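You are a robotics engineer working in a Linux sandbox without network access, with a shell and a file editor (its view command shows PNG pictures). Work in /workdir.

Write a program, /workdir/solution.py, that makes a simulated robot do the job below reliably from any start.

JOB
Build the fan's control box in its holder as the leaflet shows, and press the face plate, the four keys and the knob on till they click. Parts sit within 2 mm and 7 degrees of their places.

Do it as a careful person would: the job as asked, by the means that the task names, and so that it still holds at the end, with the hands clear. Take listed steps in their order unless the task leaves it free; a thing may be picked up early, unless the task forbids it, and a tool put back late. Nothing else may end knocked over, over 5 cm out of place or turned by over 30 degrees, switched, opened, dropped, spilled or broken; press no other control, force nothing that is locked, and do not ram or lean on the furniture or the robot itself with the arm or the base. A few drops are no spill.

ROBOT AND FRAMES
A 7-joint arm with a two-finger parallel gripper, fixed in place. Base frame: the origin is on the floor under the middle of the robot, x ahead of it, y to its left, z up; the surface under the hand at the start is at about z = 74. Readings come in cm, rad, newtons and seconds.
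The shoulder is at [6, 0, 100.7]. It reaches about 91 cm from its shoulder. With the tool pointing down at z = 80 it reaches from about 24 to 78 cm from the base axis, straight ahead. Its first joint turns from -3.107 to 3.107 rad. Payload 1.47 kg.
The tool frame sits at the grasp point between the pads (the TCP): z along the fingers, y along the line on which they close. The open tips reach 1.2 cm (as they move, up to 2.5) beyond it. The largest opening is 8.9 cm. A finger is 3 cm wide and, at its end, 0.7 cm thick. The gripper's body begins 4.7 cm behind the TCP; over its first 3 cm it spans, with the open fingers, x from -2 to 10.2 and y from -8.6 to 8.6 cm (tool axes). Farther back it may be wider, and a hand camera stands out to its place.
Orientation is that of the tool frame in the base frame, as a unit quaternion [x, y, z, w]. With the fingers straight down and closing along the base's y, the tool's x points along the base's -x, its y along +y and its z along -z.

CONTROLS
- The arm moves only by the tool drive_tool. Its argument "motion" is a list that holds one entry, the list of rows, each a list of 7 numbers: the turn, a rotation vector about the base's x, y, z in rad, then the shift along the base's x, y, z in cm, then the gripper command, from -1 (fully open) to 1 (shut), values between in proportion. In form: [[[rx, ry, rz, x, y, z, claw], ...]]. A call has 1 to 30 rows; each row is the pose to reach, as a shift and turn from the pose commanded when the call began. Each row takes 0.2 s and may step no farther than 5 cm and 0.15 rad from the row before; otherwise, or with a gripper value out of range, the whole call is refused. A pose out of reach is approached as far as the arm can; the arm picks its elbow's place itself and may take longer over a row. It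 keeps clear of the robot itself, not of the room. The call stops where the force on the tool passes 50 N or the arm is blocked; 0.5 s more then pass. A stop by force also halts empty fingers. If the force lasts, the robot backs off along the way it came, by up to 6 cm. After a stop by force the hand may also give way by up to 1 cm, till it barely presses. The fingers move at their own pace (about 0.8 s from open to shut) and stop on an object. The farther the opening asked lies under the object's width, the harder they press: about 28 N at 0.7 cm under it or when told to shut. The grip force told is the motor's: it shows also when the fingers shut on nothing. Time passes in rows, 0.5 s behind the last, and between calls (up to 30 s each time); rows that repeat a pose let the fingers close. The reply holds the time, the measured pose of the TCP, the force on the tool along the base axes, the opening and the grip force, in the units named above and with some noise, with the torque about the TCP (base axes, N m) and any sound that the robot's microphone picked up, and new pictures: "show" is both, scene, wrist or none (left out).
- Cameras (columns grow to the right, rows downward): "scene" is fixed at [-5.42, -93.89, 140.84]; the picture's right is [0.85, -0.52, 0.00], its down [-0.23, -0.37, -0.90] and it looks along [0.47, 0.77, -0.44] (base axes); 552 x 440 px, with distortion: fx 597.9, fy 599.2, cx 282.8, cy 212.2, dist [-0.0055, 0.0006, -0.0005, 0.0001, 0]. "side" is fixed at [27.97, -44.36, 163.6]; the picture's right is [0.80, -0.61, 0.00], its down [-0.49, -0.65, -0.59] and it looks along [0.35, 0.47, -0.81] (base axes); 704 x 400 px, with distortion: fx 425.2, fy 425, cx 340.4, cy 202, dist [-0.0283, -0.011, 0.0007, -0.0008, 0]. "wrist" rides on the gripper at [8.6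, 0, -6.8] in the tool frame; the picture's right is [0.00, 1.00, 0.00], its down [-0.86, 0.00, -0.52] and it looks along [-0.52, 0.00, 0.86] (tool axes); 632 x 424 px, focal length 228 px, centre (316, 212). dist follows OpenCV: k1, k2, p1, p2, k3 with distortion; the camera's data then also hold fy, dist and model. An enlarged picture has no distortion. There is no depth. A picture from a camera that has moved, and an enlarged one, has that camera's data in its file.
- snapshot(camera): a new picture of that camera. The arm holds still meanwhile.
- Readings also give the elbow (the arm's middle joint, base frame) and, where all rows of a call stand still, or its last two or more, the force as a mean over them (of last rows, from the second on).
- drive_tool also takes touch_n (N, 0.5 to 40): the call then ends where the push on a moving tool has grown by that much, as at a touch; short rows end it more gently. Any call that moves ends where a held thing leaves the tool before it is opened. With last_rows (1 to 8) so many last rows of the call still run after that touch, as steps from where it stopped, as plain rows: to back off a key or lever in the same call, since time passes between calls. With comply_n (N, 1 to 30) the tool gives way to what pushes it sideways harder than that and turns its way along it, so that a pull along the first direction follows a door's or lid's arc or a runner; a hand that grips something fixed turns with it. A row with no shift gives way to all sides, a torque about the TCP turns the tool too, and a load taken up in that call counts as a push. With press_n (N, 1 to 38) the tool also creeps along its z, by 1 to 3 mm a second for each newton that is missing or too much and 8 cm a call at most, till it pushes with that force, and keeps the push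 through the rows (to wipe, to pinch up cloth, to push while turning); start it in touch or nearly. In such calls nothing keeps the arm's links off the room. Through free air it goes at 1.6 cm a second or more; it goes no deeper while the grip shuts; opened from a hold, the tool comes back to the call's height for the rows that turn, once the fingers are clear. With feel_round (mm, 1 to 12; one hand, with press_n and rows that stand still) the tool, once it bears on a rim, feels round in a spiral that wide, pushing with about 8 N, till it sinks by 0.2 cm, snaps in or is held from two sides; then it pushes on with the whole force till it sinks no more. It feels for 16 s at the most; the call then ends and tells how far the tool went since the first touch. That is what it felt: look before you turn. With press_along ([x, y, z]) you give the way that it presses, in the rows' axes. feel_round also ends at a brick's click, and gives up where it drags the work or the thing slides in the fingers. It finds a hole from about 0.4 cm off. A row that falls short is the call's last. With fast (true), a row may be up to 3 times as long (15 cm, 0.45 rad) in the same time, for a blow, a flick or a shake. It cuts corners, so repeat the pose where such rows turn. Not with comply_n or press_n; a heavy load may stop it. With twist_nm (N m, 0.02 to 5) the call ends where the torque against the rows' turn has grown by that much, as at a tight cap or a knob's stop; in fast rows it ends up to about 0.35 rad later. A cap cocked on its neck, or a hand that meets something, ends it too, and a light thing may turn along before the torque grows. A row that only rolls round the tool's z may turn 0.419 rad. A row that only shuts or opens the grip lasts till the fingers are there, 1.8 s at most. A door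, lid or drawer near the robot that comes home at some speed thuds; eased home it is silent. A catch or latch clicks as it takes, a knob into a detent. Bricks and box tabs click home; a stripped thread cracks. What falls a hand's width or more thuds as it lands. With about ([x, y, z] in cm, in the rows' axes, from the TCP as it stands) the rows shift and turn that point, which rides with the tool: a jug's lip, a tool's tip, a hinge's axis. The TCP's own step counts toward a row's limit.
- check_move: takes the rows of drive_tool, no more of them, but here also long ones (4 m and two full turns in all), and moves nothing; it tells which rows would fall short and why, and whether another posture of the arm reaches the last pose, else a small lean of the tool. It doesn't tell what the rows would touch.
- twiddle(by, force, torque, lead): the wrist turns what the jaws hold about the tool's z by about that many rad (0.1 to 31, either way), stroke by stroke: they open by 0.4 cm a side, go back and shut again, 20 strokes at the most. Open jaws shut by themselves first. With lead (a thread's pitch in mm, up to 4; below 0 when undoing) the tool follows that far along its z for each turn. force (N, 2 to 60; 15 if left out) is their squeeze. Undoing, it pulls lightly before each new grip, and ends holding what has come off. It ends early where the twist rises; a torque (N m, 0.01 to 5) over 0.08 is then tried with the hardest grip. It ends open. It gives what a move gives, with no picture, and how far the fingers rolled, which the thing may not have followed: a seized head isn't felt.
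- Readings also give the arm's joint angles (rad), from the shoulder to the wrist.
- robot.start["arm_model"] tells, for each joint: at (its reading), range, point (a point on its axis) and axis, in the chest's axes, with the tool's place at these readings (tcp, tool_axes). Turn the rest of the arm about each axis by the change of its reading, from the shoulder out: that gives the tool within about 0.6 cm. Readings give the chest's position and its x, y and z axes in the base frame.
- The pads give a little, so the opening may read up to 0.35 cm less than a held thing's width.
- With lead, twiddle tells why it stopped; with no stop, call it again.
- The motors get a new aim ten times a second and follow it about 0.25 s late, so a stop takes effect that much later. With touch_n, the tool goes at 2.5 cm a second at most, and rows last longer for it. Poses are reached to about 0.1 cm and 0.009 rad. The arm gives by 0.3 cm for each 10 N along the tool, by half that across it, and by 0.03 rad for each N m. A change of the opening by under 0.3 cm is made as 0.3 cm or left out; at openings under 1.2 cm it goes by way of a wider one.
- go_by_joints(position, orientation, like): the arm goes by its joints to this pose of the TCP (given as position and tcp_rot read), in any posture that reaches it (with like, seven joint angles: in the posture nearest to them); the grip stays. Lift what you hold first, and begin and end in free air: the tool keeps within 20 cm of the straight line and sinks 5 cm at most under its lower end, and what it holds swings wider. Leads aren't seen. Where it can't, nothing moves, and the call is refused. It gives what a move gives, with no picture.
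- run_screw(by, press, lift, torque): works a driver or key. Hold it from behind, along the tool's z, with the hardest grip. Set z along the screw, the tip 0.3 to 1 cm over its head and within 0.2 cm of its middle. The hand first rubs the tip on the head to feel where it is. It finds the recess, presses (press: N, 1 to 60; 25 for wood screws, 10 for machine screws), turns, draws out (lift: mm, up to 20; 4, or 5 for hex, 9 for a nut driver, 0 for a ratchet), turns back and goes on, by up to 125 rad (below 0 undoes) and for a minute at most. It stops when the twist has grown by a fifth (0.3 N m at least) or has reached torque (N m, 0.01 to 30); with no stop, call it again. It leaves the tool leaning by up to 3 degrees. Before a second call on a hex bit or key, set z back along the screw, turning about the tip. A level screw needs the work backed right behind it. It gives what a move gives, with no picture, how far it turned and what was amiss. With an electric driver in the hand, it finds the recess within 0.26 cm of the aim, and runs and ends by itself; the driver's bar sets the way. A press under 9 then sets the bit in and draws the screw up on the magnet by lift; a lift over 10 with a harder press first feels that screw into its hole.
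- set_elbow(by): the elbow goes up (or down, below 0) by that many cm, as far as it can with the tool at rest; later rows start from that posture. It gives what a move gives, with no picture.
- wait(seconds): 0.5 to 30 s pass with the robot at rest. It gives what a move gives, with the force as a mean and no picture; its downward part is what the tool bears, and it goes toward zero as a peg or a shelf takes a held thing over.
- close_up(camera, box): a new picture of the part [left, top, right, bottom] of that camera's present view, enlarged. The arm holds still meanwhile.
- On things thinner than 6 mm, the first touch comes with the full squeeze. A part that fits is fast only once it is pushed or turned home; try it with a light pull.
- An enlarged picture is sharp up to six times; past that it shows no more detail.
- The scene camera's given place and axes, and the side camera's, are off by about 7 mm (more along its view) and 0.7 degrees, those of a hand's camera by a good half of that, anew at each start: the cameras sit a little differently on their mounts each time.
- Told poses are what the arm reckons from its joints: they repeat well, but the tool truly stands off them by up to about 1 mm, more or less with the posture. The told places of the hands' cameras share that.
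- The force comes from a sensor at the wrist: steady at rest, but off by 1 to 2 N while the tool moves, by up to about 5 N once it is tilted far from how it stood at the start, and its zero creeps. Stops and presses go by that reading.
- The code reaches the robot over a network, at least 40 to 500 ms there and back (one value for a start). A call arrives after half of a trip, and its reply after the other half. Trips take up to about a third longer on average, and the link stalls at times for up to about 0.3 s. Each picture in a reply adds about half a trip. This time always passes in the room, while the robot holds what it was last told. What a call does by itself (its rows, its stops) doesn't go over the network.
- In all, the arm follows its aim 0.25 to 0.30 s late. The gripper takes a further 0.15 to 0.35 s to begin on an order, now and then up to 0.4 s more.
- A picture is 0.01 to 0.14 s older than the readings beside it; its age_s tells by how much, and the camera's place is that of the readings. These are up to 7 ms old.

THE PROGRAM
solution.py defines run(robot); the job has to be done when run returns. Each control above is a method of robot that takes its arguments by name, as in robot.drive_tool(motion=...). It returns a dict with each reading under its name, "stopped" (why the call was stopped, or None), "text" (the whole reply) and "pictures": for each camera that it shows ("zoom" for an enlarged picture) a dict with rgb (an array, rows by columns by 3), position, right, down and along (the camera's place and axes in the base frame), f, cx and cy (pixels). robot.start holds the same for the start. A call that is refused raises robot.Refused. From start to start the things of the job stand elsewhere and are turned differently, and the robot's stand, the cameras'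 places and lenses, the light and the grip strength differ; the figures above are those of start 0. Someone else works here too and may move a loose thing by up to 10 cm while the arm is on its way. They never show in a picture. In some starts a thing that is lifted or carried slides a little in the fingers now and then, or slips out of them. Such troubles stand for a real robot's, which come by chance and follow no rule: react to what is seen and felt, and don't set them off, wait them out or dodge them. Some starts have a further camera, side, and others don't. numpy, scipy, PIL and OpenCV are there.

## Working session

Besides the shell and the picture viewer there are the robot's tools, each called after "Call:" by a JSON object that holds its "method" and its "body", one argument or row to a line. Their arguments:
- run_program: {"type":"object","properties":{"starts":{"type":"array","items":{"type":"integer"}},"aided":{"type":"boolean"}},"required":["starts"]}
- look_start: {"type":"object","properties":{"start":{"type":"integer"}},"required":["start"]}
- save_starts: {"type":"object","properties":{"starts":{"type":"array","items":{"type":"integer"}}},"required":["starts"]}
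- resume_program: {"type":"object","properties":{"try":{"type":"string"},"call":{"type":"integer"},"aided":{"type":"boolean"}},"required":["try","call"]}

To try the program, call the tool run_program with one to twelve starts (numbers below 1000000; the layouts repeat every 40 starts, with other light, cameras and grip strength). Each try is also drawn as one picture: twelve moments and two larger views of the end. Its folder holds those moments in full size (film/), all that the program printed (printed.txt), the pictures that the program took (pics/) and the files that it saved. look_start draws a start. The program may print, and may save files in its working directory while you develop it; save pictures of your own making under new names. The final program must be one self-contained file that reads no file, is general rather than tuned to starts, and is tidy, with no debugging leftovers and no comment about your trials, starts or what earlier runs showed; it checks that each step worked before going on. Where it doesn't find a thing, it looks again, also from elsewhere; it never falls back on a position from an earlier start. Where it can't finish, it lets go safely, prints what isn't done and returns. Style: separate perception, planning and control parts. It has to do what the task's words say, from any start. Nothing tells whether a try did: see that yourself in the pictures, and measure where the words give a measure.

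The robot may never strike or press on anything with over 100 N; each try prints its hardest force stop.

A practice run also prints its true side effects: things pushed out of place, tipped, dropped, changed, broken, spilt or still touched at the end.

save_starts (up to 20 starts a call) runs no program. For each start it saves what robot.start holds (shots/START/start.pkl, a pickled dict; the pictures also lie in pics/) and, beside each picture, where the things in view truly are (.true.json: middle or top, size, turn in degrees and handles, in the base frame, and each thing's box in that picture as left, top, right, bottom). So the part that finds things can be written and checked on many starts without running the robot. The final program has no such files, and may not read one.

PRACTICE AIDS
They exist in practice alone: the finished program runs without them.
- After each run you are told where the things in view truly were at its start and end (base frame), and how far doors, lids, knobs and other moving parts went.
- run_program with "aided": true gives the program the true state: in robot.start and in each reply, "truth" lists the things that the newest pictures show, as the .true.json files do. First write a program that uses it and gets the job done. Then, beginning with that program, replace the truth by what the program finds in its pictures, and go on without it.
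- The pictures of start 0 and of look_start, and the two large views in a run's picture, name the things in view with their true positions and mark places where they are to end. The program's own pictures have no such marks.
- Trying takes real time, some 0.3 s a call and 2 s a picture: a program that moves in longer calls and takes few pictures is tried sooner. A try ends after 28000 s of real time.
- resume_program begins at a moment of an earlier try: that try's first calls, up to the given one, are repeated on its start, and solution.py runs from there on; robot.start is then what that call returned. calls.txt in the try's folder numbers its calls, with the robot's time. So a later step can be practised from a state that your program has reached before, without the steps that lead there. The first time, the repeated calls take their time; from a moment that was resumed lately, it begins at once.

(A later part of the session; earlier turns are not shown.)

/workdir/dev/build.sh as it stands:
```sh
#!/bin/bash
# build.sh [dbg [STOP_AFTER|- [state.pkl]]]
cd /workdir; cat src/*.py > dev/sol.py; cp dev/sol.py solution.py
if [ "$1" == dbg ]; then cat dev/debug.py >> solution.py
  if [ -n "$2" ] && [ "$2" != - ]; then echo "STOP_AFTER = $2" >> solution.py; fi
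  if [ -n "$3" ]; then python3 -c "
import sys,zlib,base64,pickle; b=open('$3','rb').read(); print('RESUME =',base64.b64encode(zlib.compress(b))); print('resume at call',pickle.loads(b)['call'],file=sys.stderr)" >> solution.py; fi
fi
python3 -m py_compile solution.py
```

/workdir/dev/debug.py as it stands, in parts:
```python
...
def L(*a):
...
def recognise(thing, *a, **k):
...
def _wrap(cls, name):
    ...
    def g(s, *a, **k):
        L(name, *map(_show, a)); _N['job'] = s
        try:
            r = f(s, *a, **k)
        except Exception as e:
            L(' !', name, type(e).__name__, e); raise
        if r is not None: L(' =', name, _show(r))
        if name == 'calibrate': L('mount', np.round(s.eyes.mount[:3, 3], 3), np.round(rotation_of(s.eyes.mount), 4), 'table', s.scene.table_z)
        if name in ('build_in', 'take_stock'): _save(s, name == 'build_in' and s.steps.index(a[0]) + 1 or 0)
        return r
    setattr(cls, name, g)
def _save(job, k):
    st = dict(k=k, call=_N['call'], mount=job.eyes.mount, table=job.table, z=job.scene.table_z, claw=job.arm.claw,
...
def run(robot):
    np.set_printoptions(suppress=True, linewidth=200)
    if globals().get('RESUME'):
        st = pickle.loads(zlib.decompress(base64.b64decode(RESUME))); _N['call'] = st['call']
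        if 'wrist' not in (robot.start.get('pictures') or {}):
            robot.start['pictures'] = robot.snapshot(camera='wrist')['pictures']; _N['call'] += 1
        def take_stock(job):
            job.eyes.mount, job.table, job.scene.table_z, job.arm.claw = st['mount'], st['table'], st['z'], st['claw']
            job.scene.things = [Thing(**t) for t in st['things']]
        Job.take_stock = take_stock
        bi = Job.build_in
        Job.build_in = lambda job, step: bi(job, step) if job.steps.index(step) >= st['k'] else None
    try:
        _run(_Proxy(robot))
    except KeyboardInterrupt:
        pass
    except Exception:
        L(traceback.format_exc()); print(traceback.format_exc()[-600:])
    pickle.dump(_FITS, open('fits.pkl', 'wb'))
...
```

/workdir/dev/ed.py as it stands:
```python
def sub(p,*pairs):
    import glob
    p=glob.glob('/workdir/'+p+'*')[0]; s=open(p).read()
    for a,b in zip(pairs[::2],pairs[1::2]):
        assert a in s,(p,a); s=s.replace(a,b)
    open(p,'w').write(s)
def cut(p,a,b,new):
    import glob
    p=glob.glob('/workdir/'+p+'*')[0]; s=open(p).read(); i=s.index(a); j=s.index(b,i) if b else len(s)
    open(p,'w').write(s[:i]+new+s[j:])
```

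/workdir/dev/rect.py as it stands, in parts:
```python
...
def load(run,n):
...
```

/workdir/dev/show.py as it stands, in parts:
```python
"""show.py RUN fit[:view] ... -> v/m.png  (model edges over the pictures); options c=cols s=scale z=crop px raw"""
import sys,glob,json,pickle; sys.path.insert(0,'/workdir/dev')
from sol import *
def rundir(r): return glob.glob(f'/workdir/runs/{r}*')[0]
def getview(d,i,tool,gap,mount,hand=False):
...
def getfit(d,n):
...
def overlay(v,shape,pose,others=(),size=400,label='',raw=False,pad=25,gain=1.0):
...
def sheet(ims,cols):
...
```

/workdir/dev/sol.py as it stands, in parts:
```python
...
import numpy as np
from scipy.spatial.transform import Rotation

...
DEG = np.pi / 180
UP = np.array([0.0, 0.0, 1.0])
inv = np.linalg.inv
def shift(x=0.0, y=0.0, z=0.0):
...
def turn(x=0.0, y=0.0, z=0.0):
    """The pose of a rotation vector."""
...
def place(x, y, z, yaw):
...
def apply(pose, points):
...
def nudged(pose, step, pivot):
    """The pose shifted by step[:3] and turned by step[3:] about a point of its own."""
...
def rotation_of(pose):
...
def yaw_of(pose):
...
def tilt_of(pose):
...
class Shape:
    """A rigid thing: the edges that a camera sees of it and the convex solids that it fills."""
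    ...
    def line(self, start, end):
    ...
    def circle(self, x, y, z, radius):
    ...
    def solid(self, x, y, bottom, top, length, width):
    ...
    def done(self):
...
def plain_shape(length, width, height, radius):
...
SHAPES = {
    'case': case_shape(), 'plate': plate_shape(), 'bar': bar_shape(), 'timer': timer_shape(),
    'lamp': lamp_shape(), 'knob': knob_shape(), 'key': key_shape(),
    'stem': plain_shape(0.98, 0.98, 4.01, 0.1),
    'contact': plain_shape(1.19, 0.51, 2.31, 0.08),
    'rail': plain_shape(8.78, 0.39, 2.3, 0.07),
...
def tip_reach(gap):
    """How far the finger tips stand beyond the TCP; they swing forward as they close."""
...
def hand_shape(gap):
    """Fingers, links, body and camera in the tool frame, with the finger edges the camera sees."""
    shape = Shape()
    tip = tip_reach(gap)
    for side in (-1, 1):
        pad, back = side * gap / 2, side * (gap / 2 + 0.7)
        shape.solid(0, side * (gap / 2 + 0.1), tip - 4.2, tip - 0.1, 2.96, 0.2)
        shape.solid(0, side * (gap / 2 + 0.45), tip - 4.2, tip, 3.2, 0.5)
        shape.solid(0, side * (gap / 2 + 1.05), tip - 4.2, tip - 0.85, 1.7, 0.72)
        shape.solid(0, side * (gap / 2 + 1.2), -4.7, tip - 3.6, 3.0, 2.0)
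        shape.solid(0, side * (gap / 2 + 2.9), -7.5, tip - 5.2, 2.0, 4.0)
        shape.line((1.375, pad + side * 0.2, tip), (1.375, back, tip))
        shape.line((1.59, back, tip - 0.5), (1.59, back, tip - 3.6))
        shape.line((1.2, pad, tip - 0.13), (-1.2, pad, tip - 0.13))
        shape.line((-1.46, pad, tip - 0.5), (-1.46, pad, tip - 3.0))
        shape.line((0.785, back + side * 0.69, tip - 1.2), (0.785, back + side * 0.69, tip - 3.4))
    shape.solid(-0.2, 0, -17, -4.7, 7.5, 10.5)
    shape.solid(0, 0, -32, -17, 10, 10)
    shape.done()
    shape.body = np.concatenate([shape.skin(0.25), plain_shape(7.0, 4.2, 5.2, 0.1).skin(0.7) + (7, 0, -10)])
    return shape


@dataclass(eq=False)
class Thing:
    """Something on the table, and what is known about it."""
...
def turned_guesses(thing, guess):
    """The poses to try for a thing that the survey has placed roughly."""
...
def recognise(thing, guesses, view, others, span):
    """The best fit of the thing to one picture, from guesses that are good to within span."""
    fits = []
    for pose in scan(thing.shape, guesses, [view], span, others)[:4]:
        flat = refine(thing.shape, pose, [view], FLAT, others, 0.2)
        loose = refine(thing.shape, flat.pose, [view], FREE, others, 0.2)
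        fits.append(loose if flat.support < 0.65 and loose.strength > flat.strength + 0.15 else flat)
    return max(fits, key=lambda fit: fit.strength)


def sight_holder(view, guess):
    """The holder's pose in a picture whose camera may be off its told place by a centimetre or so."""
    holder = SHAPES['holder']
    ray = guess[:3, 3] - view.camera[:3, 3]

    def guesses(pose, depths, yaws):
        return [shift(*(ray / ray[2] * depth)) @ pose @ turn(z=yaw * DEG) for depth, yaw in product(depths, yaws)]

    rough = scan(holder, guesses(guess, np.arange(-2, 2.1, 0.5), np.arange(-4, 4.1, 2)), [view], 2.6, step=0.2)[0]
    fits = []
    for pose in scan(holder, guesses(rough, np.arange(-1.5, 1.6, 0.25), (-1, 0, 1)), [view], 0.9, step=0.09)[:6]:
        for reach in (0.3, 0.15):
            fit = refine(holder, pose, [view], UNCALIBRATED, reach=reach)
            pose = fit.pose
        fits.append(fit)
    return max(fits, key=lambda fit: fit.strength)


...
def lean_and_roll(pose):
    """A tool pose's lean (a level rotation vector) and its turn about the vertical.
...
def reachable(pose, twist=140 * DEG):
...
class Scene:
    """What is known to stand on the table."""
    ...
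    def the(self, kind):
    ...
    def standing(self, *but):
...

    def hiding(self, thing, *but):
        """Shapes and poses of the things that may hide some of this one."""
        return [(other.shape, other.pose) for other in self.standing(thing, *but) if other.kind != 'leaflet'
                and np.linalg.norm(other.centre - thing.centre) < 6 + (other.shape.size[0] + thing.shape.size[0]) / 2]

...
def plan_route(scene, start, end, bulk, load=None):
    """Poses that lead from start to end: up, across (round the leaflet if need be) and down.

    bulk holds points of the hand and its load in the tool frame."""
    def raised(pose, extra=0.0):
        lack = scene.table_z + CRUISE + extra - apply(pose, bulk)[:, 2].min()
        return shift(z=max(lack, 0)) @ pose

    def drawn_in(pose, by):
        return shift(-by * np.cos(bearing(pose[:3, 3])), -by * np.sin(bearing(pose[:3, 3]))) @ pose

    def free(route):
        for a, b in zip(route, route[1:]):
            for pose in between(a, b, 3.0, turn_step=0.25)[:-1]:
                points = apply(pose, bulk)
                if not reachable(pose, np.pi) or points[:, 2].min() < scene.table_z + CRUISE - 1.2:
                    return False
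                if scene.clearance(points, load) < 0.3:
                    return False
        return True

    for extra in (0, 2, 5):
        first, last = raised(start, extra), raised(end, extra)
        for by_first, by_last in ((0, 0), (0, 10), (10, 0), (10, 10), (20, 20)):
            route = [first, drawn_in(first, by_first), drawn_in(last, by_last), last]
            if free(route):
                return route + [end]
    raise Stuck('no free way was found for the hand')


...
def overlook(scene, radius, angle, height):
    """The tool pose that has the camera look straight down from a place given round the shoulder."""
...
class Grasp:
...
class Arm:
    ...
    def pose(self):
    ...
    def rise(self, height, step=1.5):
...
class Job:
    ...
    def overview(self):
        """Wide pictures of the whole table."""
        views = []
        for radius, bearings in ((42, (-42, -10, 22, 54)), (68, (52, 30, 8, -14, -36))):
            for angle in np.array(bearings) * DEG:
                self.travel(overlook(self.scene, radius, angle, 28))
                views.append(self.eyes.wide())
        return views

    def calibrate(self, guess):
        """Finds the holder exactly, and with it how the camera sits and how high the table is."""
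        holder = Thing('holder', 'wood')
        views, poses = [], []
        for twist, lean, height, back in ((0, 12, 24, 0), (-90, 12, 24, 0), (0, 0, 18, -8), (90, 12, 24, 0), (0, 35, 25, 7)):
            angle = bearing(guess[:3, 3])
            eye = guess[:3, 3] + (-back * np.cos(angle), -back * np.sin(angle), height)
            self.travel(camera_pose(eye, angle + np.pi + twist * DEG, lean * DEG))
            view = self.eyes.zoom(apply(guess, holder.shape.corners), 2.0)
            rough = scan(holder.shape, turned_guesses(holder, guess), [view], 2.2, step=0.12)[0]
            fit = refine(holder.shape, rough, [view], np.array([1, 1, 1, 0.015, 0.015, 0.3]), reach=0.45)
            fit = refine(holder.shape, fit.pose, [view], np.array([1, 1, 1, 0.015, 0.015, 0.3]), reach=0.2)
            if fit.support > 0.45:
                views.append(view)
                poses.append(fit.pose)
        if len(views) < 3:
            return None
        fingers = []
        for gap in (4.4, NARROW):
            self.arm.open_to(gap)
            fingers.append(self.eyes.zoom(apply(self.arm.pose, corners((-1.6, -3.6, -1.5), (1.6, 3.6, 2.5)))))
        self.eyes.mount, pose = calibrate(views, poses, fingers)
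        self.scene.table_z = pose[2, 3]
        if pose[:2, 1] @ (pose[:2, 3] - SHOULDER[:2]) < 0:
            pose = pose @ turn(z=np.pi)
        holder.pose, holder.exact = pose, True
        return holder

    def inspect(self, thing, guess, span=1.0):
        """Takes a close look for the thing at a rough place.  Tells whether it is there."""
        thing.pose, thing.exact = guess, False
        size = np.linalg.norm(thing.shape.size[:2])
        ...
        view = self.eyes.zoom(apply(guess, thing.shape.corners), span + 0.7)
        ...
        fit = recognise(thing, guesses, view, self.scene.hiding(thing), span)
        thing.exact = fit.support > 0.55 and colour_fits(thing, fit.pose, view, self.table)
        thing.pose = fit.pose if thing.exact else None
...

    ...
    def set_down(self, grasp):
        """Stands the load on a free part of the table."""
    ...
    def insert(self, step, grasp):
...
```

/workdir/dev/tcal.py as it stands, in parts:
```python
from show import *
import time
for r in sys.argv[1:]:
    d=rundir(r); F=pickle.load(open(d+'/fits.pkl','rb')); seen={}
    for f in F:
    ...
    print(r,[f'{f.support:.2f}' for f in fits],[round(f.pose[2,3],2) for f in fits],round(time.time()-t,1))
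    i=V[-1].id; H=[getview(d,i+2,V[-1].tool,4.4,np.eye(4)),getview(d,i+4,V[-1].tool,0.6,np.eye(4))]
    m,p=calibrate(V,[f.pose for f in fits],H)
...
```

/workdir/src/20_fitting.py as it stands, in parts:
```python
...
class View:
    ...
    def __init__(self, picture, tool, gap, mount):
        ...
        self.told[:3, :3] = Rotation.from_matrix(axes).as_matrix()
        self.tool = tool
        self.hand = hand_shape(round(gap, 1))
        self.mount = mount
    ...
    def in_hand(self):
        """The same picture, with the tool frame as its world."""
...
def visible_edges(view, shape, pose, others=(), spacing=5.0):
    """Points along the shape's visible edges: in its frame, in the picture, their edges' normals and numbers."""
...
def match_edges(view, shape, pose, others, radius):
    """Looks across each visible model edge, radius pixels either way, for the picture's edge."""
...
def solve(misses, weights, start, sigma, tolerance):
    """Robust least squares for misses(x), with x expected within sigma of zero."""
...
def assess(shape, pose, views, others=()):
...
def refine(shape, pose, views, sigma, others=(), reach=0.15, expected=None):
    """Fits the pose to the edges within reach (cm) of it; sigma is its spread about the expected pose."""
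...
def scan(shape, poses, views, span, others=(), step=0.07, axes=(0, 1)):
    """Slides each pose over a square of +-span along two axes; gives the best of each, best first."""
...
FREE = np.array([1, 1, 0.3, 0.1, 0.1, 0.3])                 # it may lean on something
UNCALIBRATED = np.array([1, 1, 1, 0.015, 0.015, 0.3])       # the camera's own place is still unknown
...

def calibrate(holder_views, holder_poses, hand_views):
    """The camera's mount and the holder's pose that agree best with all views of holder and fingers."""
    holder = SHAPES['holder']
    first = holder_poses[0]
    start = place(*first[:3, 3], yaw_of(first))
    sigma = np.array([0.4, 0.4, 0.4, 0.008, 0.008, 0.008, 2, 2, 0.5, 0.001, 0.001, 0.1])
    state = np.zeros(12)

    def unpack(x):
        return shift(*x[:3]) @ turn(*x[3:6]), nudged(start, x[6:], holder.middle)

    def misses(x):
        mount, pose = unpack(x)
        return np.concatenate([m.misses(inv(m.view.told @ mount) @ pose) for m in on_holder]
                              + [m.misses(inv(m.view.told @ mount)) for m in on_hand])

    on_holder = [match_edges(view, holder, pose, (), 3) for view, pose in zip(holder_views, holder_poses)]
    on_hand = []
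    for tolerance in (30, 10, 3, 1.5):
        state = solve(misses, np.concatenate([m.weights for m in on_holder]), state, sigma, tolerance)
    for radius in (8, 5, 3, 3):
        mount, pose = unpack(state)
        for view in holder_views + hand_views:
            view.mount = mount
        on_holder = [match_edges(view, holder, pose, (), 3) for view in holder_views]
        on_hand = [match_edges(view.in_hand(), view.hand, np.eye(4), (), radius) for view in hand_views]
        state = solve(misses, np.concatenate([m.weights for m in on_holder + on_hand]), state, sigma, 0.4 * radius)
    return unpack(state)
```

```bash
cd /workdir && python3 -c "
import sys; sys.path.insert(0,'dev')
from ed import *
sub('src/20','return apply(inv(self.camera), point)[2] / self.f','return max(apply(inv(self.camera), point)[2], 8.0) / self.f')
sub('dev/tcal.py','[round(f.pose[2,3],2) for f in fits]','np.round([f.pose[2,3] for f in fits],2)')" && dev/build.sh dbg && cd dev && python3 tcal.py 017 018_start2 018_start3 018_start4 018_start5 018_start6
```

```text
017 ['0.98', '0.95', '0.84', '0.94', '0.93'] [73.84 73.82 73.87 73.8  73.88] 5.9
  mount [ 0.077 -0.081 -0.144] [-0.0048 -0.0035  0.0011] [61.05   7.983 73.972] 89.84 ['0.99', '0.96', '0.84', '0.92', '0.93'] ['0.90', '0.94']
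018_start2 ['0.98', '0.94', '0.93', '0.86', '0.98'] [72.72 72.74 73.03 72.72 72.48] 5.9
  mount [-0.207 -0.241 -1.436] [0.013  0.0004 0.0081] [56.015 12.908 74.014] 89.9 ['0.98', '0.92', '0.93', '0.87', '0.98'] ['0.92', '0.93']
018_start3 ['0.98', '0.93', '0.83', '0.93', '0.89'] [73.41 73.38 73.42 73.37 73.52] 5.7
  mount [ 0.16   0.156 -0.615] [-0.0034  0.0004  0.0002] [56.108 13.018 74.051] 89.66 ['0.98', '0.94', '0.83', '0.93', '0.88'] ['0.49', '0.50']
018_start4 ['0.98', '0.92', '0.90', '0.89', '0.97'] [73.82 73.79 73.95 73.78 73.67] 5.9
  mount [ 0.04  -0.288 -0.29 ] [ 0.0055  0.004  -0.0009] [60.97  -1.973 73.993] 89.96 ['0.97', '0.91', '0.89', '0.88', '0.97'] ['0.90', '0.87']
018_start5 ['0.98', '0.93', '0.81', '0.88', '0.93'] [74.41 74.36 74.37 74.36 74.48] 5.9
  mount [-0.166  0.127  0.462] [ 0.003  -0.0002  0.0039] [61.021  8.07  74.008] 90.01 ['0.97', '0.93', '0.81', '0.86', '0.91'] ['0.84', '0.83']
018_start6 ['0.98', '0.93', '0.83', '0.96', '0.95'] [75.38 75.3  75.34 75.4  75.49] 5.2
  mount [0.014 0.073 1.348] [ 0.0081 -0.0061  0.0055] [61.058 -2.023 74.147] 89.72 ['0.98', '0.95', '0.80', '0.96', '0.95'] ['0.86', '0.81']
```

```bash
cd /workdir && cat > /tmp/e3.py <<'E'
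import sys; sys.path.insert(0,'/workdir/dev')
from ed import *
cut('src/20','def calibrate(',None,'''def calibrate(holder_views, holder_poses, hand_views):
    """The camera's mount and the holder's fit that agree best with all views of holder and fingers."""
    holder = SHAPES['holder']
    start = place(*holder_poses[0][:3, 3], yaw_of(holder_poses[0]))
    sigma = np.array([0.4, 0.4, 1.0, 0.008, 0.008, 0.008, 2, 2, 2, 0.001, 0.001, 0.1])

    def unpack(x):
        return shift(*x[:3]) @ turn(*x[3:6]), nudged(start, x[6:], holder.middle)

    def adjust(state, on_holder, on_hand, tolerances):
        def misses(x):
            mount, pose = unpack(x)
            return np.concatenate([m.misses(inv(m.view.told @ mount) @ pose) for m in on_holder]
                                  + [m.misses(inv(m.view.told @ mount)) for m in on_hand])

        for tolerance in tolerances:
            state = solve(misses, np.concatenate([m.weights for m in on_holder + on_hand]), state, sigma, tolerance)
        for view in holder_views + hand_views:
            view.mount = unpack(state)[0]
        return state

    def fingers(view):
        rough = scan(view.hand, [shift(z=z) for z in np.arange(-4, 5) * 0.1], [view], 0.6, step=0.04)[0]
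        return match_edges(view, view.hand, refine(view.hand, rough, [view], UNCALIBRATED, reach=0.08).pose, (), 3)

    on_holder = [match_edges(view, holder, pose, (), 3) for view, pose in zip(holder_views, holder_poses)]
    state = adjust(np.zeros(12), on_holder, [], (60, 20, 6, 2))
    state = adjust(state, on_holder, [fingers(view.in_hand()) for view in hand_views], (20, 6, 2))
    for _ in range(2):
        state = adjust(state, [match_edges(view, holder, unpack(state)[1], (), 3) for view in holder_views],
                       [match_edges(view.in_hand(), view.hand, np.eye(4), (), 3) for view in hand_views], (1.2,))
    mount, pose = unpack(state)
    return mount, assess(holder, pose, holder_views)
''')
sub('dev/tcal.py',"H)\n","H); p=p.pose; ims+=[overlay(v.in_hand(),plain_shape(3,6,3,.1),shift(z=-1),size=300,raw=True,pad=0) for v in H[:0]]\n","import time\n","import time\nims=[]\n")
E
python3 /tmp/e3.py && dev/build.sh dbg && cd dev && python3 tcal.py 017 018_start2 018_start3 018_start4 018_start5 018_start6
```

```text
017 ['0.98', '0.95', '0.84', '0.94', '0.93'] [73.84 73.82 73.87 73.8  73.88] 5.6
  mount [ 0.077 -0.081 -0.145] [-0.0048 -0.0035  0.0011] [61.05   7.983 73.972] 89.84 ['0.99', '0.95', '0.84', '0.92', '0.93'] ['0.90', '0.94']
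018_start2 ['0.98', '0.94', '0.93', '0.86', '0.98'] [72.72 72.74 73.03 72.72 72.48] 5.7
  mount [-0.207 -0.235 -1.441] [0.0132 0.0004 0.0081] [56.014 12.908 74.02 ] 89.9 ['0.98', '0.93', '0.93', '0.87', '0.98'] ['0.92', '0.93']
018_start3 ['0.98', '0.93', '0.83', '0.93', '0.89'] [73.41 73.38 73.42 73.37 73.52] 5.8
  mount [ 0.234  0.183 -0.616] [-0.0023 -0.0014 -0.0037] [56.108 13.017 74.057] 89.84 ['0.98', '0.94', '0.83', '0.93', '0.88'] ['0.51', '0.57']
018_start4 ['0.98', '0.92', '0.90', '0.89', '0.97'] [73.82 73.79 73.95 73.78 73.67] 5.8
  mount [ 0.04  -0.287 -0.291] [ 0.0055  0.004  -0.0009] [60.97  -1.973 73.993] 89.96 ['0.97', '0.91', '0.89', '0.88', '0.97'] ['0.90', '0.87']
018_start5 ['0.98', '0.93', '0.81', '0.88', '0.93'] [74.41 74.36 74.37 74.36 74.48] 5.7
  mount [-0.166  0.125  0.463] [ 0.003  -0.0002  0.0039] [61.021  8.07  74.006] 90.01 ['0.98', '0.93', '0.81', '0.86', '0.92'] ['0.82', '0.83']
018_start6 ['0.98', '0.93', '0.83', '0.96', '0.95'] [75.38 75.3  75.34 75.4  75.49] 5.3
  mount [0.015 0.062 1.354] [ 0.0077 -0.006   0.0053] [61.058 -2.024 74.138] 89.73 ['0.98', '0.95', '0.80', '0.96', '0.95'] ['0.85', '0.71']
```

```bash
cd /workdir/dev && cat > t1.py <<'E'
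from show import *
ims=[]
for r,m in (('018_start3',(0.234,0.183,-0.616,-0.0023,-0.0014,-0.0037)),('018_start6',(0.015,0.062,1.354,0.0077,-0.006,0.0053))):
    d=rundir(r); F=pickle.load(open(d+'/fits.pkl','rb')); f=F[9]; i,tool=f['views'][0][:2]
    for k,g in ((2,4.4),(4,.6)):
        v=getview(d,i+k,tool,g,shift(*m[:3])@turn(*m[3:])).in_hand(); im=(255*(v.rgb/255.)**.6).astype('u1')
        for p in visible_edges(v,v.hand,np.eye(4),(),4.)[1]: cv2.circle(im,(int(p[0]*16),int(p[1]*16)),12,(255,0,255),-1,cv2.LINE_AA,4)
        ims.append(im)
    print([l for l in open(d+'/log.txt') if l.startswith((f'[{i+1}]',f'[{i+3}]'))])
sheet(ims,2)
E
python3 t1.py
```

```text
['[31]    drive 1  [46.34, 10.41, 88.46]  F [0.0, -0.1, -0.1] gap 4.44 \n', '[33]    drive 1  [46.34, 10.41, 88.46]  F [0.2, -0.1, 0.2] gap 0.48 \n']
['[31]    drive 1  [51.04, -1.49, 88.56]  F [-0.8, 0.1, -0.2] gap 4.42 \n', '[33]    drive 1  [51.04, -1.49, 88.56]  F [-0.7, 0.1, -0.4] gap 0.64 \n']
```

View /workdir/v/m.png

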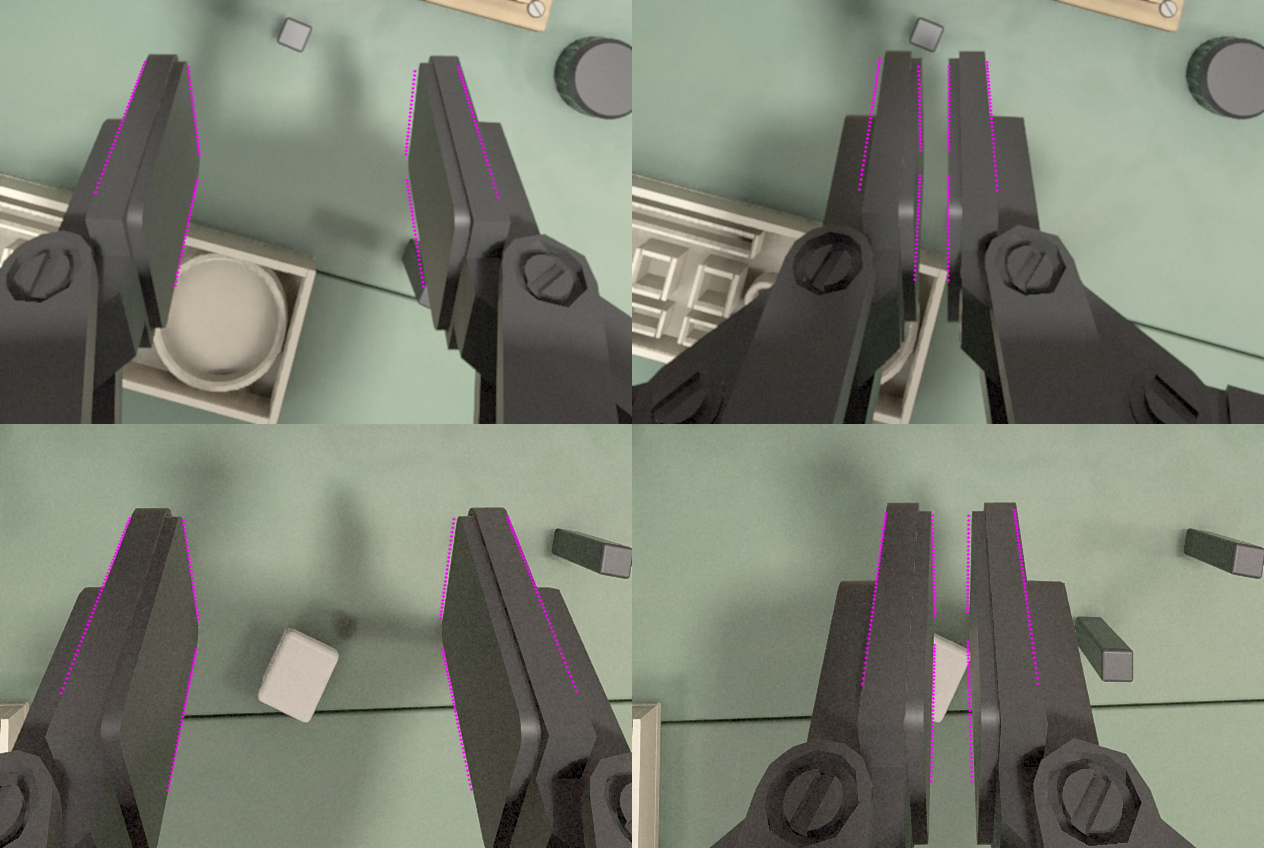

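```bash
cd /workdir && cat > /tmp/e4.py <<'E'
import sys; sys.path.insert(0,'/workdir/dev')
from ed import *
cut('src/10',"        shape.line((1.375, pad","    shape.solid(-0.2, 0, -17","")
sub('src/10','''in the tool frame, with the finger edges the camera sees."""''','''in the tool frame."""''',"        pad, back = side * gap / 2, side * (gap / 2 + 0.7)\n","",
'''@dataclass(eq=False)
class Thing''','''def finger_edges(gap):
    """The edges of the fingers that the wrist camera always sees."""
    shape = Shape()
    tip = tip_reach(gap)
    for side in (-1, 1):
        pad, back = side * gap / 2, side * (gap / 2 + 0.7)
        shape.line((1.375, pad + side * 0.2, tip), (1.375, back, tip))
        shape.line((1.59, back, tip - 0.5), (1.59, back, tip - 3.6))
        shape.line((1.2, pad, tip - 0.13), (-1.2, pad, tip - 0.13))
        shape.line((-1.46, pad, tip - 0.5), (-1.46, pad, tip - 3.0))
    shape.bounds.append((np.array([-1.6, -gap / 2, 0]), np.array([1.6, gap / 2, tip])))
    return shape.done()


@dataclass(eq=False)
class Thing''')
sub('src/20','''        self.tool = tool
''','''        self.tool, self.gap = tool, gap
''')
cut('src/20','    def fingers(view):','    on_holder = [match','''    def fingers(view):
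        view = view.in_hand()
        view.hand = finger_edges(view.gap)
        rough = scan(view.hand, [shift(z=z) for z in np.arange(-3, 4) * 0.1], [view], 0.5, step=0.04)[0]
        options = []
        for gap in view.gap + np.arange(-4, 5) * 0.04:
            view.hand = finger_edges(gap)
            options.append((refine(view.hand, rough, [view], UNCALIBRATED, reach=0.08), view.hand))
        fit, view.hand = max(options, key=lambda option: option[0].strength)
        return match_edges(view, view.hand, fit.pose, (), 2)

''')
cut('src/20','    state = adjust(state, on_holder, [fingers','    mount, pose = unpack(state)\n    return','''    on_hand = [fingers(view) for view in hand_views]
    state = adjust(state, on_holder, on_hand, (20, 6, 2))
    for _ in range(2):
        state = adjust(state, [match_edges(view, holder, unpack(state)[1], (), 3) for view in holder_views],
                       on_hand, (1.5,))
''')
cut('dev/tcal.py','    i=V[-1].id',None,'''    i=V[-1].id; gp=lambda k: float(next(l for l in open(d+'/log.txt') if l.startswith(f'[{k}]')).split('gap')[1])
    H=[getview(d,i+k+1,V[-1].tool,gp(i+k),np.eye(4)) for k in (1,3)]
    m0,p0=calibrate(V,[f.pose for f in fits],[]); print('  holder only',np.round(m0[:3,3],3),np.round(rotation_of(m0),4),np.round(p0.pose[:3,3],3))
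    m,p=calibrate(V,[f.pose for f in fits],H); p=p.pose; out=[]
    for v in H:
        v=v.in_hand(); best=(0,)
        for g in v.gap+np.arange(-8,9)*.02:
            v.hand=finger_edges(g); best=max(best,(assess(v.hand,np.eye(4),[v]).support,g))
        out.append(f'{best[0]:.2f}@{best[1]-v.gap:+.2f}'); v.hand=finger_edges(best[1]); im=(255*(v.rgb/255.)**.6).astype('u1')
        for q in visible_edges(v,v.hand,np.eye(4),(),4.)[1]: cv2.circle(im,(int(q[0]*16),int(q[1]*16)),12,(255,0,255),-1,cv2.LINE_AA,4)
        ims.append(im[:330])
    print('  mount      ',np.round(m[:3,3],3),np.round(rotation_of(m),4),np.round(p[:3,3],3),round(yaw_of(p)/DEG,2),[f'{assess(SHAPES["holder"],p,[v]).support:.2f}' for v in V],out)
sheet([ims[k] for k in (4,5,10,11)],2)
''')
E
python3 /tmp/e4.py && dev/build.sh dbg && cd dev && python3 tcal.py 017 018_start2 018_start3 018_start4 018_start5 018_start6
```

```text
017 ['0.98', '0.95', '0.84', '0.94', '0.93'] [73.84 73.82 73.87 73.8  73.88] 5.7
  holder only [ 0.154 -0.079 -0.143] [-0.0047 -0.0055 -0.003 ] [61.051  7.983 73.969]
  mount       [ 0.068 -0.157 -0.151] [-0.0078 -0.0032  0.0014] [61.055  7.983 73.952] 89.83 ['0.99', '0.95', '0.85', '0.92', '0.93'] ['0.87@+0.06', '0.84@+0.06']
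018_start2 ['0.98', '0.94', '0.93', '0.86', '0.98'] [72.72 72.74 73.03 72.72 72.48] 5.1
  holder only [-0.194 -0.212 -1.442] [0.0139 0.     0.0074] [56.012 12.909 74.028]
  mount       [-0.181 -0.225 -2.889] [ 0.0335 -0.0038  0.0045] [55.96  13.006 74.147] 90.31 ['0.34', '0.40', '0.43', '0.51', '0.46'] ['0.11@+0.16', '0.74@+0.16']
018_start3 ['0.98', '0.93', '0.83', '0.93', '0.89'] [73.41 73.38 73.42 73.37 73.52] 5.5
  holder only [ 0.192  0.174 -0.617] [-0.0027 -0.0006 -0.001 ] [56.107 13.018 74.057]
  mount       [ 0.171  0.183 -0.674] [-0.0033  0.0013 -0.0037] [56.106 13.019 74.085] 89.9 ['0.97', '0.95', '0.84', '0.94', '0.86'] ['0.92@+0.04', '0.88@+0.04']
018_start4 ['0.98', '0.92', '0.90', '0.89', '0.97'] [73.82 73.79 73.95 73.78 73.67] 5.9
  holder only [ 0.096 -0.264 -0.292] [ 0.0064  0.0026 -0.0039] [60.968 -1.973 74.003]
  mount       [-0.035 -0.06  -0.401] [ 0.0338  0.0086 -0.0054] [60.971 -1.942 73.986] 90.27 ['0.31', '0.76', '0.36', '0.72', '0.41'] ['0.86@+0.02', '0.79@+0.02']
018_start5 ['0.98', '0.93', '0.81', '0.88', '0.93'] [74.41 74.36 74.37 74.36 74.48] 5.4
  holder only [-0.198  0.137  0.462] [0.0034 0.0007 0.0056] [61.019  8.069 74.011]
  mount       [-0.116  0.008  0.509] [-0.0053 -0.0055  0.003 ] [61.019  8.045 74.165] 89.91 ['0.60', '0.53', '0.69', '0.55', '0.63'] ['0.87@+0.00', '0.90@-0.02']
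018_start6 ['0.98', '0.93', '0.83', '0.96', '0.95'] [75.38 75.3  75.34 75.4  75.49] 5.5
  holder only [0.074 0.064 1.352] [ 0.0078 -0.0077  0.0022] [61.059 -2.022 74.142]
  mount       [-0.169 -0.232  2.646] [-0.0034  0.0004 -0.0074] [61.072 -2.025 73.793] 90.51 ['0.40', '0.69', '0.47', '0.74', '0.59'] ['0.59@-0.08', '0.67@+0.04']
```

View /workdir/v/m.png

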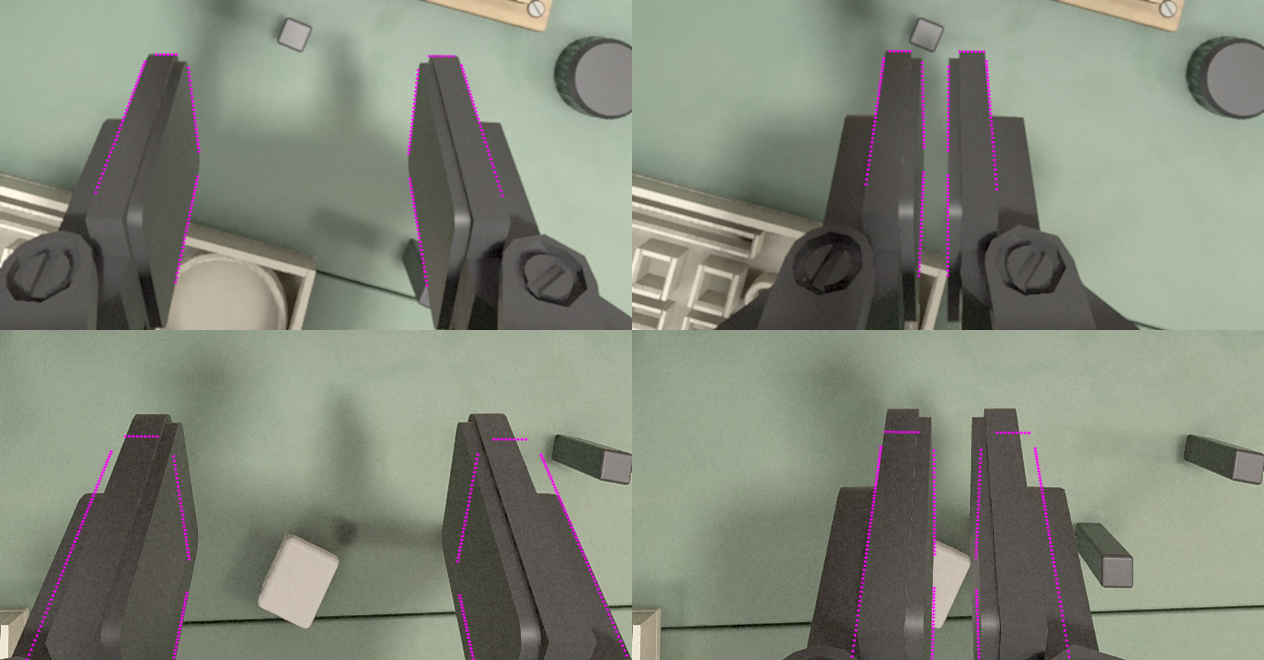

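```bash
cd /workdir && python3 -c "
import sys; sys.path.insert(0,'dev')
from ed import *
sub('dev/tcal.py','    m,p=calibrate(V','    for v in V: v.mount=np.eye(4)\n    m,p=calibrate(V')" && cd dev && python3 tcal.py 017 018_start2 018_start3 018_start4 018_start5 018_start6 | grep -v "^0"
```

```text
  holder only [ 0.154 -0.079 -0.143] [-0.0047 -0.0055 -0.003 ] [61.051  7.983 73.969]
  mount       [ 0.068 -0.156 -0.151] [-0.0078 -0.0032  0.0014] [61.055  7.982 73.952] 89.83 ['0.99', '0.95', '0.85', '0.92', '0.93'] ['0.87@+0.06', '0.84@+0.06']
  holder only [-0.194 -0.212 -1.442] [0.0139 0.     0.0074] [56.012 12.909 74.028]
  mount       [-0.241 -0.274 -1.446] [0.0117 0.0013 0.0096] [56.017 12.907 74.009] 89.83 ['0.98', '0.93', '0.92', '0.87', '0.98'] ['0.71@+0.00', '0.77@+0.02']
  holder only [ 0.192  0.174 -0.617] [-0.0027 -0.0006 -0.001 ] [56.107 13.018 74.057]
  mount       [ 0.2    0.21  -0.614] [-0.0014 -0.0005 -0.0023] [56.105 13.017 74.066] 89.78 ['0.97', '0.94', '0.84', '0.93', '0.88'] ['0.92@-0.02', '0.89@+0.04']
  holder only [ 0.096 -0.264 -0.292] [ 0.0064  0.0026 -0.0039] [60.968 -1.973 74.003]
  mount       [ 0.055 -0.301 -0.29 ] [ 0.005   0.0036 -0.0015] [60.971 -1.974 73.989] 89.99 ['0.97', '0.91', '0.89', '0.88', '0.97'] ['0.82@-0.02', '0.81@+0.02']
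  holder only [-0.198  0.137  0.462] [0.0034 0.0007 0.0056] [61.019  8.069 74.011]
  mount       [-0.165  0.089  0.464] [ 0.0016 -0.0002  0.0041] [61.023  8.069 73.993] 90.0 ['0.98', '0.93', '0.80', '0.86', '0.92'] ['0.91@-0.02', '0.92@-0.02']
  holder only [0.074 0.064 1.352] [ 0.0078 -0.0077  0.0022] [61.059 -2.022 74.142]
  mount       [-0.006  0.021  1.352] [ 0.006  -0.0051  0.0052] [61.06  -2.027 74.127] 89.75 ['0.97', '0.95', '0.80', '0.96', '0.95'] ['0.93@+0.02', '0.92@+0.04']
```

```bash
cd /workdir && python3 dev/show.py 018_start5 c=2 s=560 p=40 143 143r; cd dev; cat > t1.py <<'E'
from sol import *
import pickle
for s in range(20):
    st=pickle.load(open(f'../shots/{s}/start.pkl','rb')); p=shift(*st['position']); p[:3,:3]=Rotation.from_quat(st['tcp_rot']).as_matrix()
    try: plan_route(Scene(74),p,overlook(Scene(74),42,-42*DEG,28),hand_shape(.6).body[::3]); ok=''
    except Stuck: ok='FAIL'
    print(s,st['position'],round(st['joint angles'][6],2),round(lean_and_roll(p)[1]/DEG),reachable(p,4),ok,end=' | ')
E
python3 t1.py; grep -n "^9[45] \|^ *9[45]" ../runs/018_start5/calls.txt
```

```text
0 [39.37, 12.79, 101.54] -2.42 360 True  | 1 [28.09, 29.69, 102.97] -2.21 360 True FAIL | 2 [44.04, 6.04, 100.21] -2.41 360 True  | 3 [46.22, 2.41, 103.16] -2.86 360 True  | 4 [49.17, -20.86, 98.95] 2.69 0 True  | 5 [41.51, 20.49, 106.41] -2.51 360 True  | 6 [40.68, 34.58, 104.57] -2.36 360 True  | 7 [45.79, 6.74, 98.55] -2.4 360 True  | 8 [41.27, 33.93, 104.52] -2.37 360 True  | 9 [44.67, 17.43, 105.56] -2.38 360 True  | 10 [44.04, -14.26, 102.69] 2.2 0 True  | 11 [38.91, 4.1, 108.28] -2.44 360 True  | 12 [26.97, 44.93, 100.14] -2.01 360 True FAIL | 13 [35.62, 2.24, 108.86] -2.51 360 True  | 14 [46.87, 25.61, 101.93] -2.58 360 True  | 15 [43.45, -15.97, 101.23] 2.69 0 True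  | 16 [24.22, 39.85, 106.34] -2.0 360 True FAIL | 17 [44.68, -12.13, 99.47] 2.19 0 True  | 18 [44.93, -11.13, 104.23] 2.29 0 True  | 19 [46.16, 3.43, 100.84] -2.45 360 True  | 94:94 183.0 s drive_tool
95:95 186.8 s drive_tool
```

View /workdir/v/m.png

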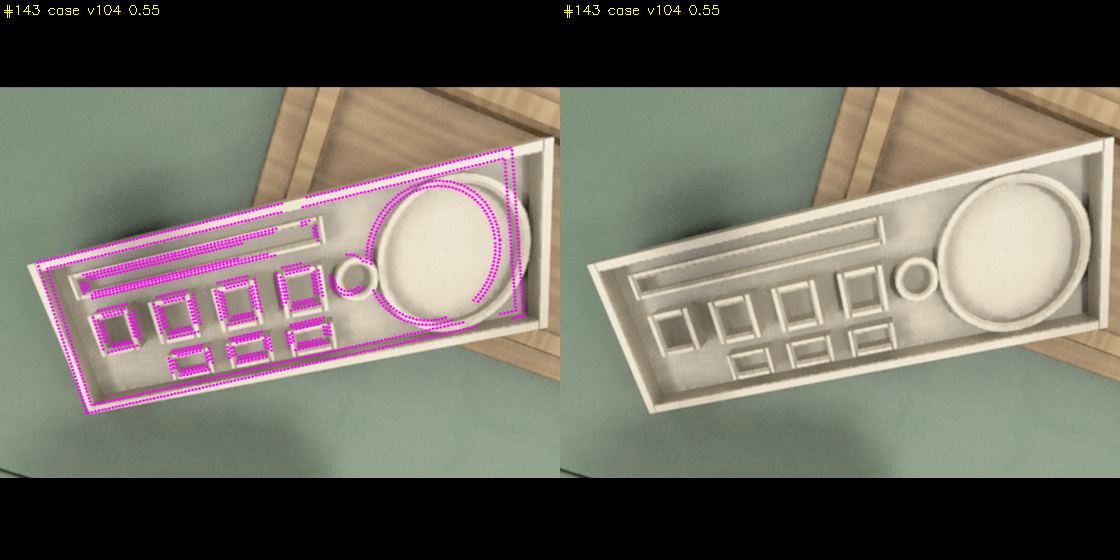

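```bash
cd /workdir && cat > /tmp/e5.py <<'E'
import sys; sys.path.insert(0,'/workdir/dev')
from ed import *
sub('src/10','from scipy.spatial','from scipy.optimize import linprog\nfrom scipy.spatial')
sub('src/40','''    def hiding(''','''    def surface(self, points, *but):
        """The height of whatever lies under each of the points."""
        heights = np.full(len(points), self.table_z)
        for thing in self.standing(*but):
            if thing.kind != 'leaflet' and tilt_of(thing.pose) < 20 * DEG:
                local = apply(inv(thing.pose), points)[:, :2]
                for low, high in thing.shape.bounds:
                    over = ((local > low[:2]) & (local < high[:2])).all(1)
                    heights[over] = np.maximum(heights[over], thing.pose[2, 3] + high[2])
        return heights

    def settled(self, thing, pose):
        """The pose that a thing takes when it is let down, level, at this place and tips onto what is under it."""
        level = turn(z=-yaw_of(pose)) @ pose
        half = np.ptp(apply(level, thing.shape.corners), axis=0) / 2
        grid = np.meshgrid(*(np.linspace(-h, h, int(np.clip(h / 0.12, 5, 25))) for h in half[:2]), [0.0])
        offsets = apply(turn(z=yaw_of(pose)), np.stack(grid, -1).reshape(-1, 3))
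        foot = apply(pose, thing.shape.middle) - half[2] * UP
        heights = self.surface(foot + offsets, thing)
        height, rise_x, rise_y = heights[0], 0.0, 0.0
        if np.ptp(heights) > 0:
            height, rise_x, rise_y = linprog([1, 0, 0], -np.c_[np.ones(len(offsets)), offsets[:, :2]], -heights,
                                             bounds=(None, None)).x
        return shift(*foot[:2], height) @ turn(np.arctan(rise_y), -np.arctan(rise_x)) @ shift(*-foot) @ pose

    def hiding(''','(10, 10), (20, 20))','(10, 10), (20, 20), (-8, -8))')
sub('src/35','''def sight_holder(''','''def leaning_guesses(scene, thing, guesses):
    """The ways in which a thing near these poses may rest on other things."""
    found = {}
    for (number, guess), x, y in product(enumerate(guesses), (-0.6, 0, 0.6), (-0.6, 0, 0.6)):
        pose = scene.settled(thing, shift(x, y) @ guess)
        heights = apply(pose, thing.shape.corners)[:, 2]
        if heights.min() > scene.table_z + 0.1 or np.ptp(heights) > np.ptp(apply(guess, thing.shape.corners)[:, 2]) + 0.1:
            found.setdefault((number, *np.round(heights / 0.3)), shift(-x, -y) @ pose)
    return list(found.values())


def sight_holder(''','''        fits.append(loose if flat.support < 0.65 and loose.strength > flat.strength + 0.15 else flat)
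''','''        if tilt_of(pose) > DEG:
            loose = refine(thing.shape, refine(thing.shape, pose, [view], FREE, others, 0.35).pose, [view], FREE, others)
        leaning = tilt_of(pose) > DEG or flat.support < 0.65 and loose.strength > flat.strength + 0.15
        fits.append(loose if leaning else flat)
''')
cut('src/60',"            rough = scan(holder.shape","                views.append(view)","""            fit = sight_holder(view, guess)
            if fit.support > 0.7:
""")
sub('src/60','''        self.eyes.mount, pose = calibrate(views, poses, fingers)
        self.scene.table_z = pose[2, 3]
''','''        mount, fit = calibrate(views, poses, fingers)
        if fit.support < 0.65:
            return None
        pose = fit.pose
        self.eyes.mount, self.scene.table_z = mount, pose[2, 3]
''','''        for radius, bearings in ((42, (-42, -10, 22, 54)), (68, (52, 30, 8, -14, -36))):
            for angle in np.array(bearings) * DEG:
''','''        way = 1 if self.arm.pose[1, 3] < 0 else -1
        for radius, bearings in ((42, (-42, -10, 22, 54)), (68, (52, 30, 8, -14, -36))):
            for angle in np.array(bearings[::way]) * DEG:
''','''        thing.exact = fit.support > 0.55 and''','''        if fit.support < 0.75 and (leaning := leaning_guesses(self.scene, thing, turned_guesses(thing, guess))):
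            other = recognise(thing, leaning, view, self.scene.hiding(thing), span)
            fit = other if other.strength > fit.strength + 0.08 else fit
        thing.exact = fit.support > 0.55 and''')
sub('dev/debug.py','''            L(' !', name, type(e).__name__, e); raise
''','''            L(' !', name, type(e).__name__, e)
            if name == 'build_in' and isinstance(e, Stuck) and a[0].kind not in ('case', 'plate'):
                print('SKIP', a[0].kind, e)
                if s.load: s.arm.rise(3); s.set_down(Grasp(None, s.arm.gap, s.arm.gap + 1))
                return
            raise
''',"print(traceback.format_exc()[-600:])","print(traceback.format_exc()[-100:])")
E
python3 /tmp/e5.py && dev/build.sh dbg && cd dev && cat > t1.py <<'E'
from show import *
import time
d=rundir('018_start5'); st=pickle.load(open(d+'/state00.pkl','rb')); sc=Scene(st['z']); sc.things=[Thing(**t) for t in st['things']]
f=getfit(d,143); th=sc.the('case'); th.pose=g=place(56,17,74.012,120*DEG); t=time.time()
G=leaning_guesses(sc,th,turned_guesses(th,g)); print(len(G),time.time()-t)
fit=recognise(th,G,f['V'][0],sc.hiding(th),1.0); print(fit.support,apply(fit.pose,th.shape.middle),yaw_of(fit.pose)/DEG,tilt_of(fit.pose)/DEG,time.time()-t)
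E
python3 t1.py
```

```text
58 0.9025750160217285
0.8355300859598854 [56.15942793 16.65641411 76.38922386] -60.23932049685282 13.358552294195542 4.574949502944946
```

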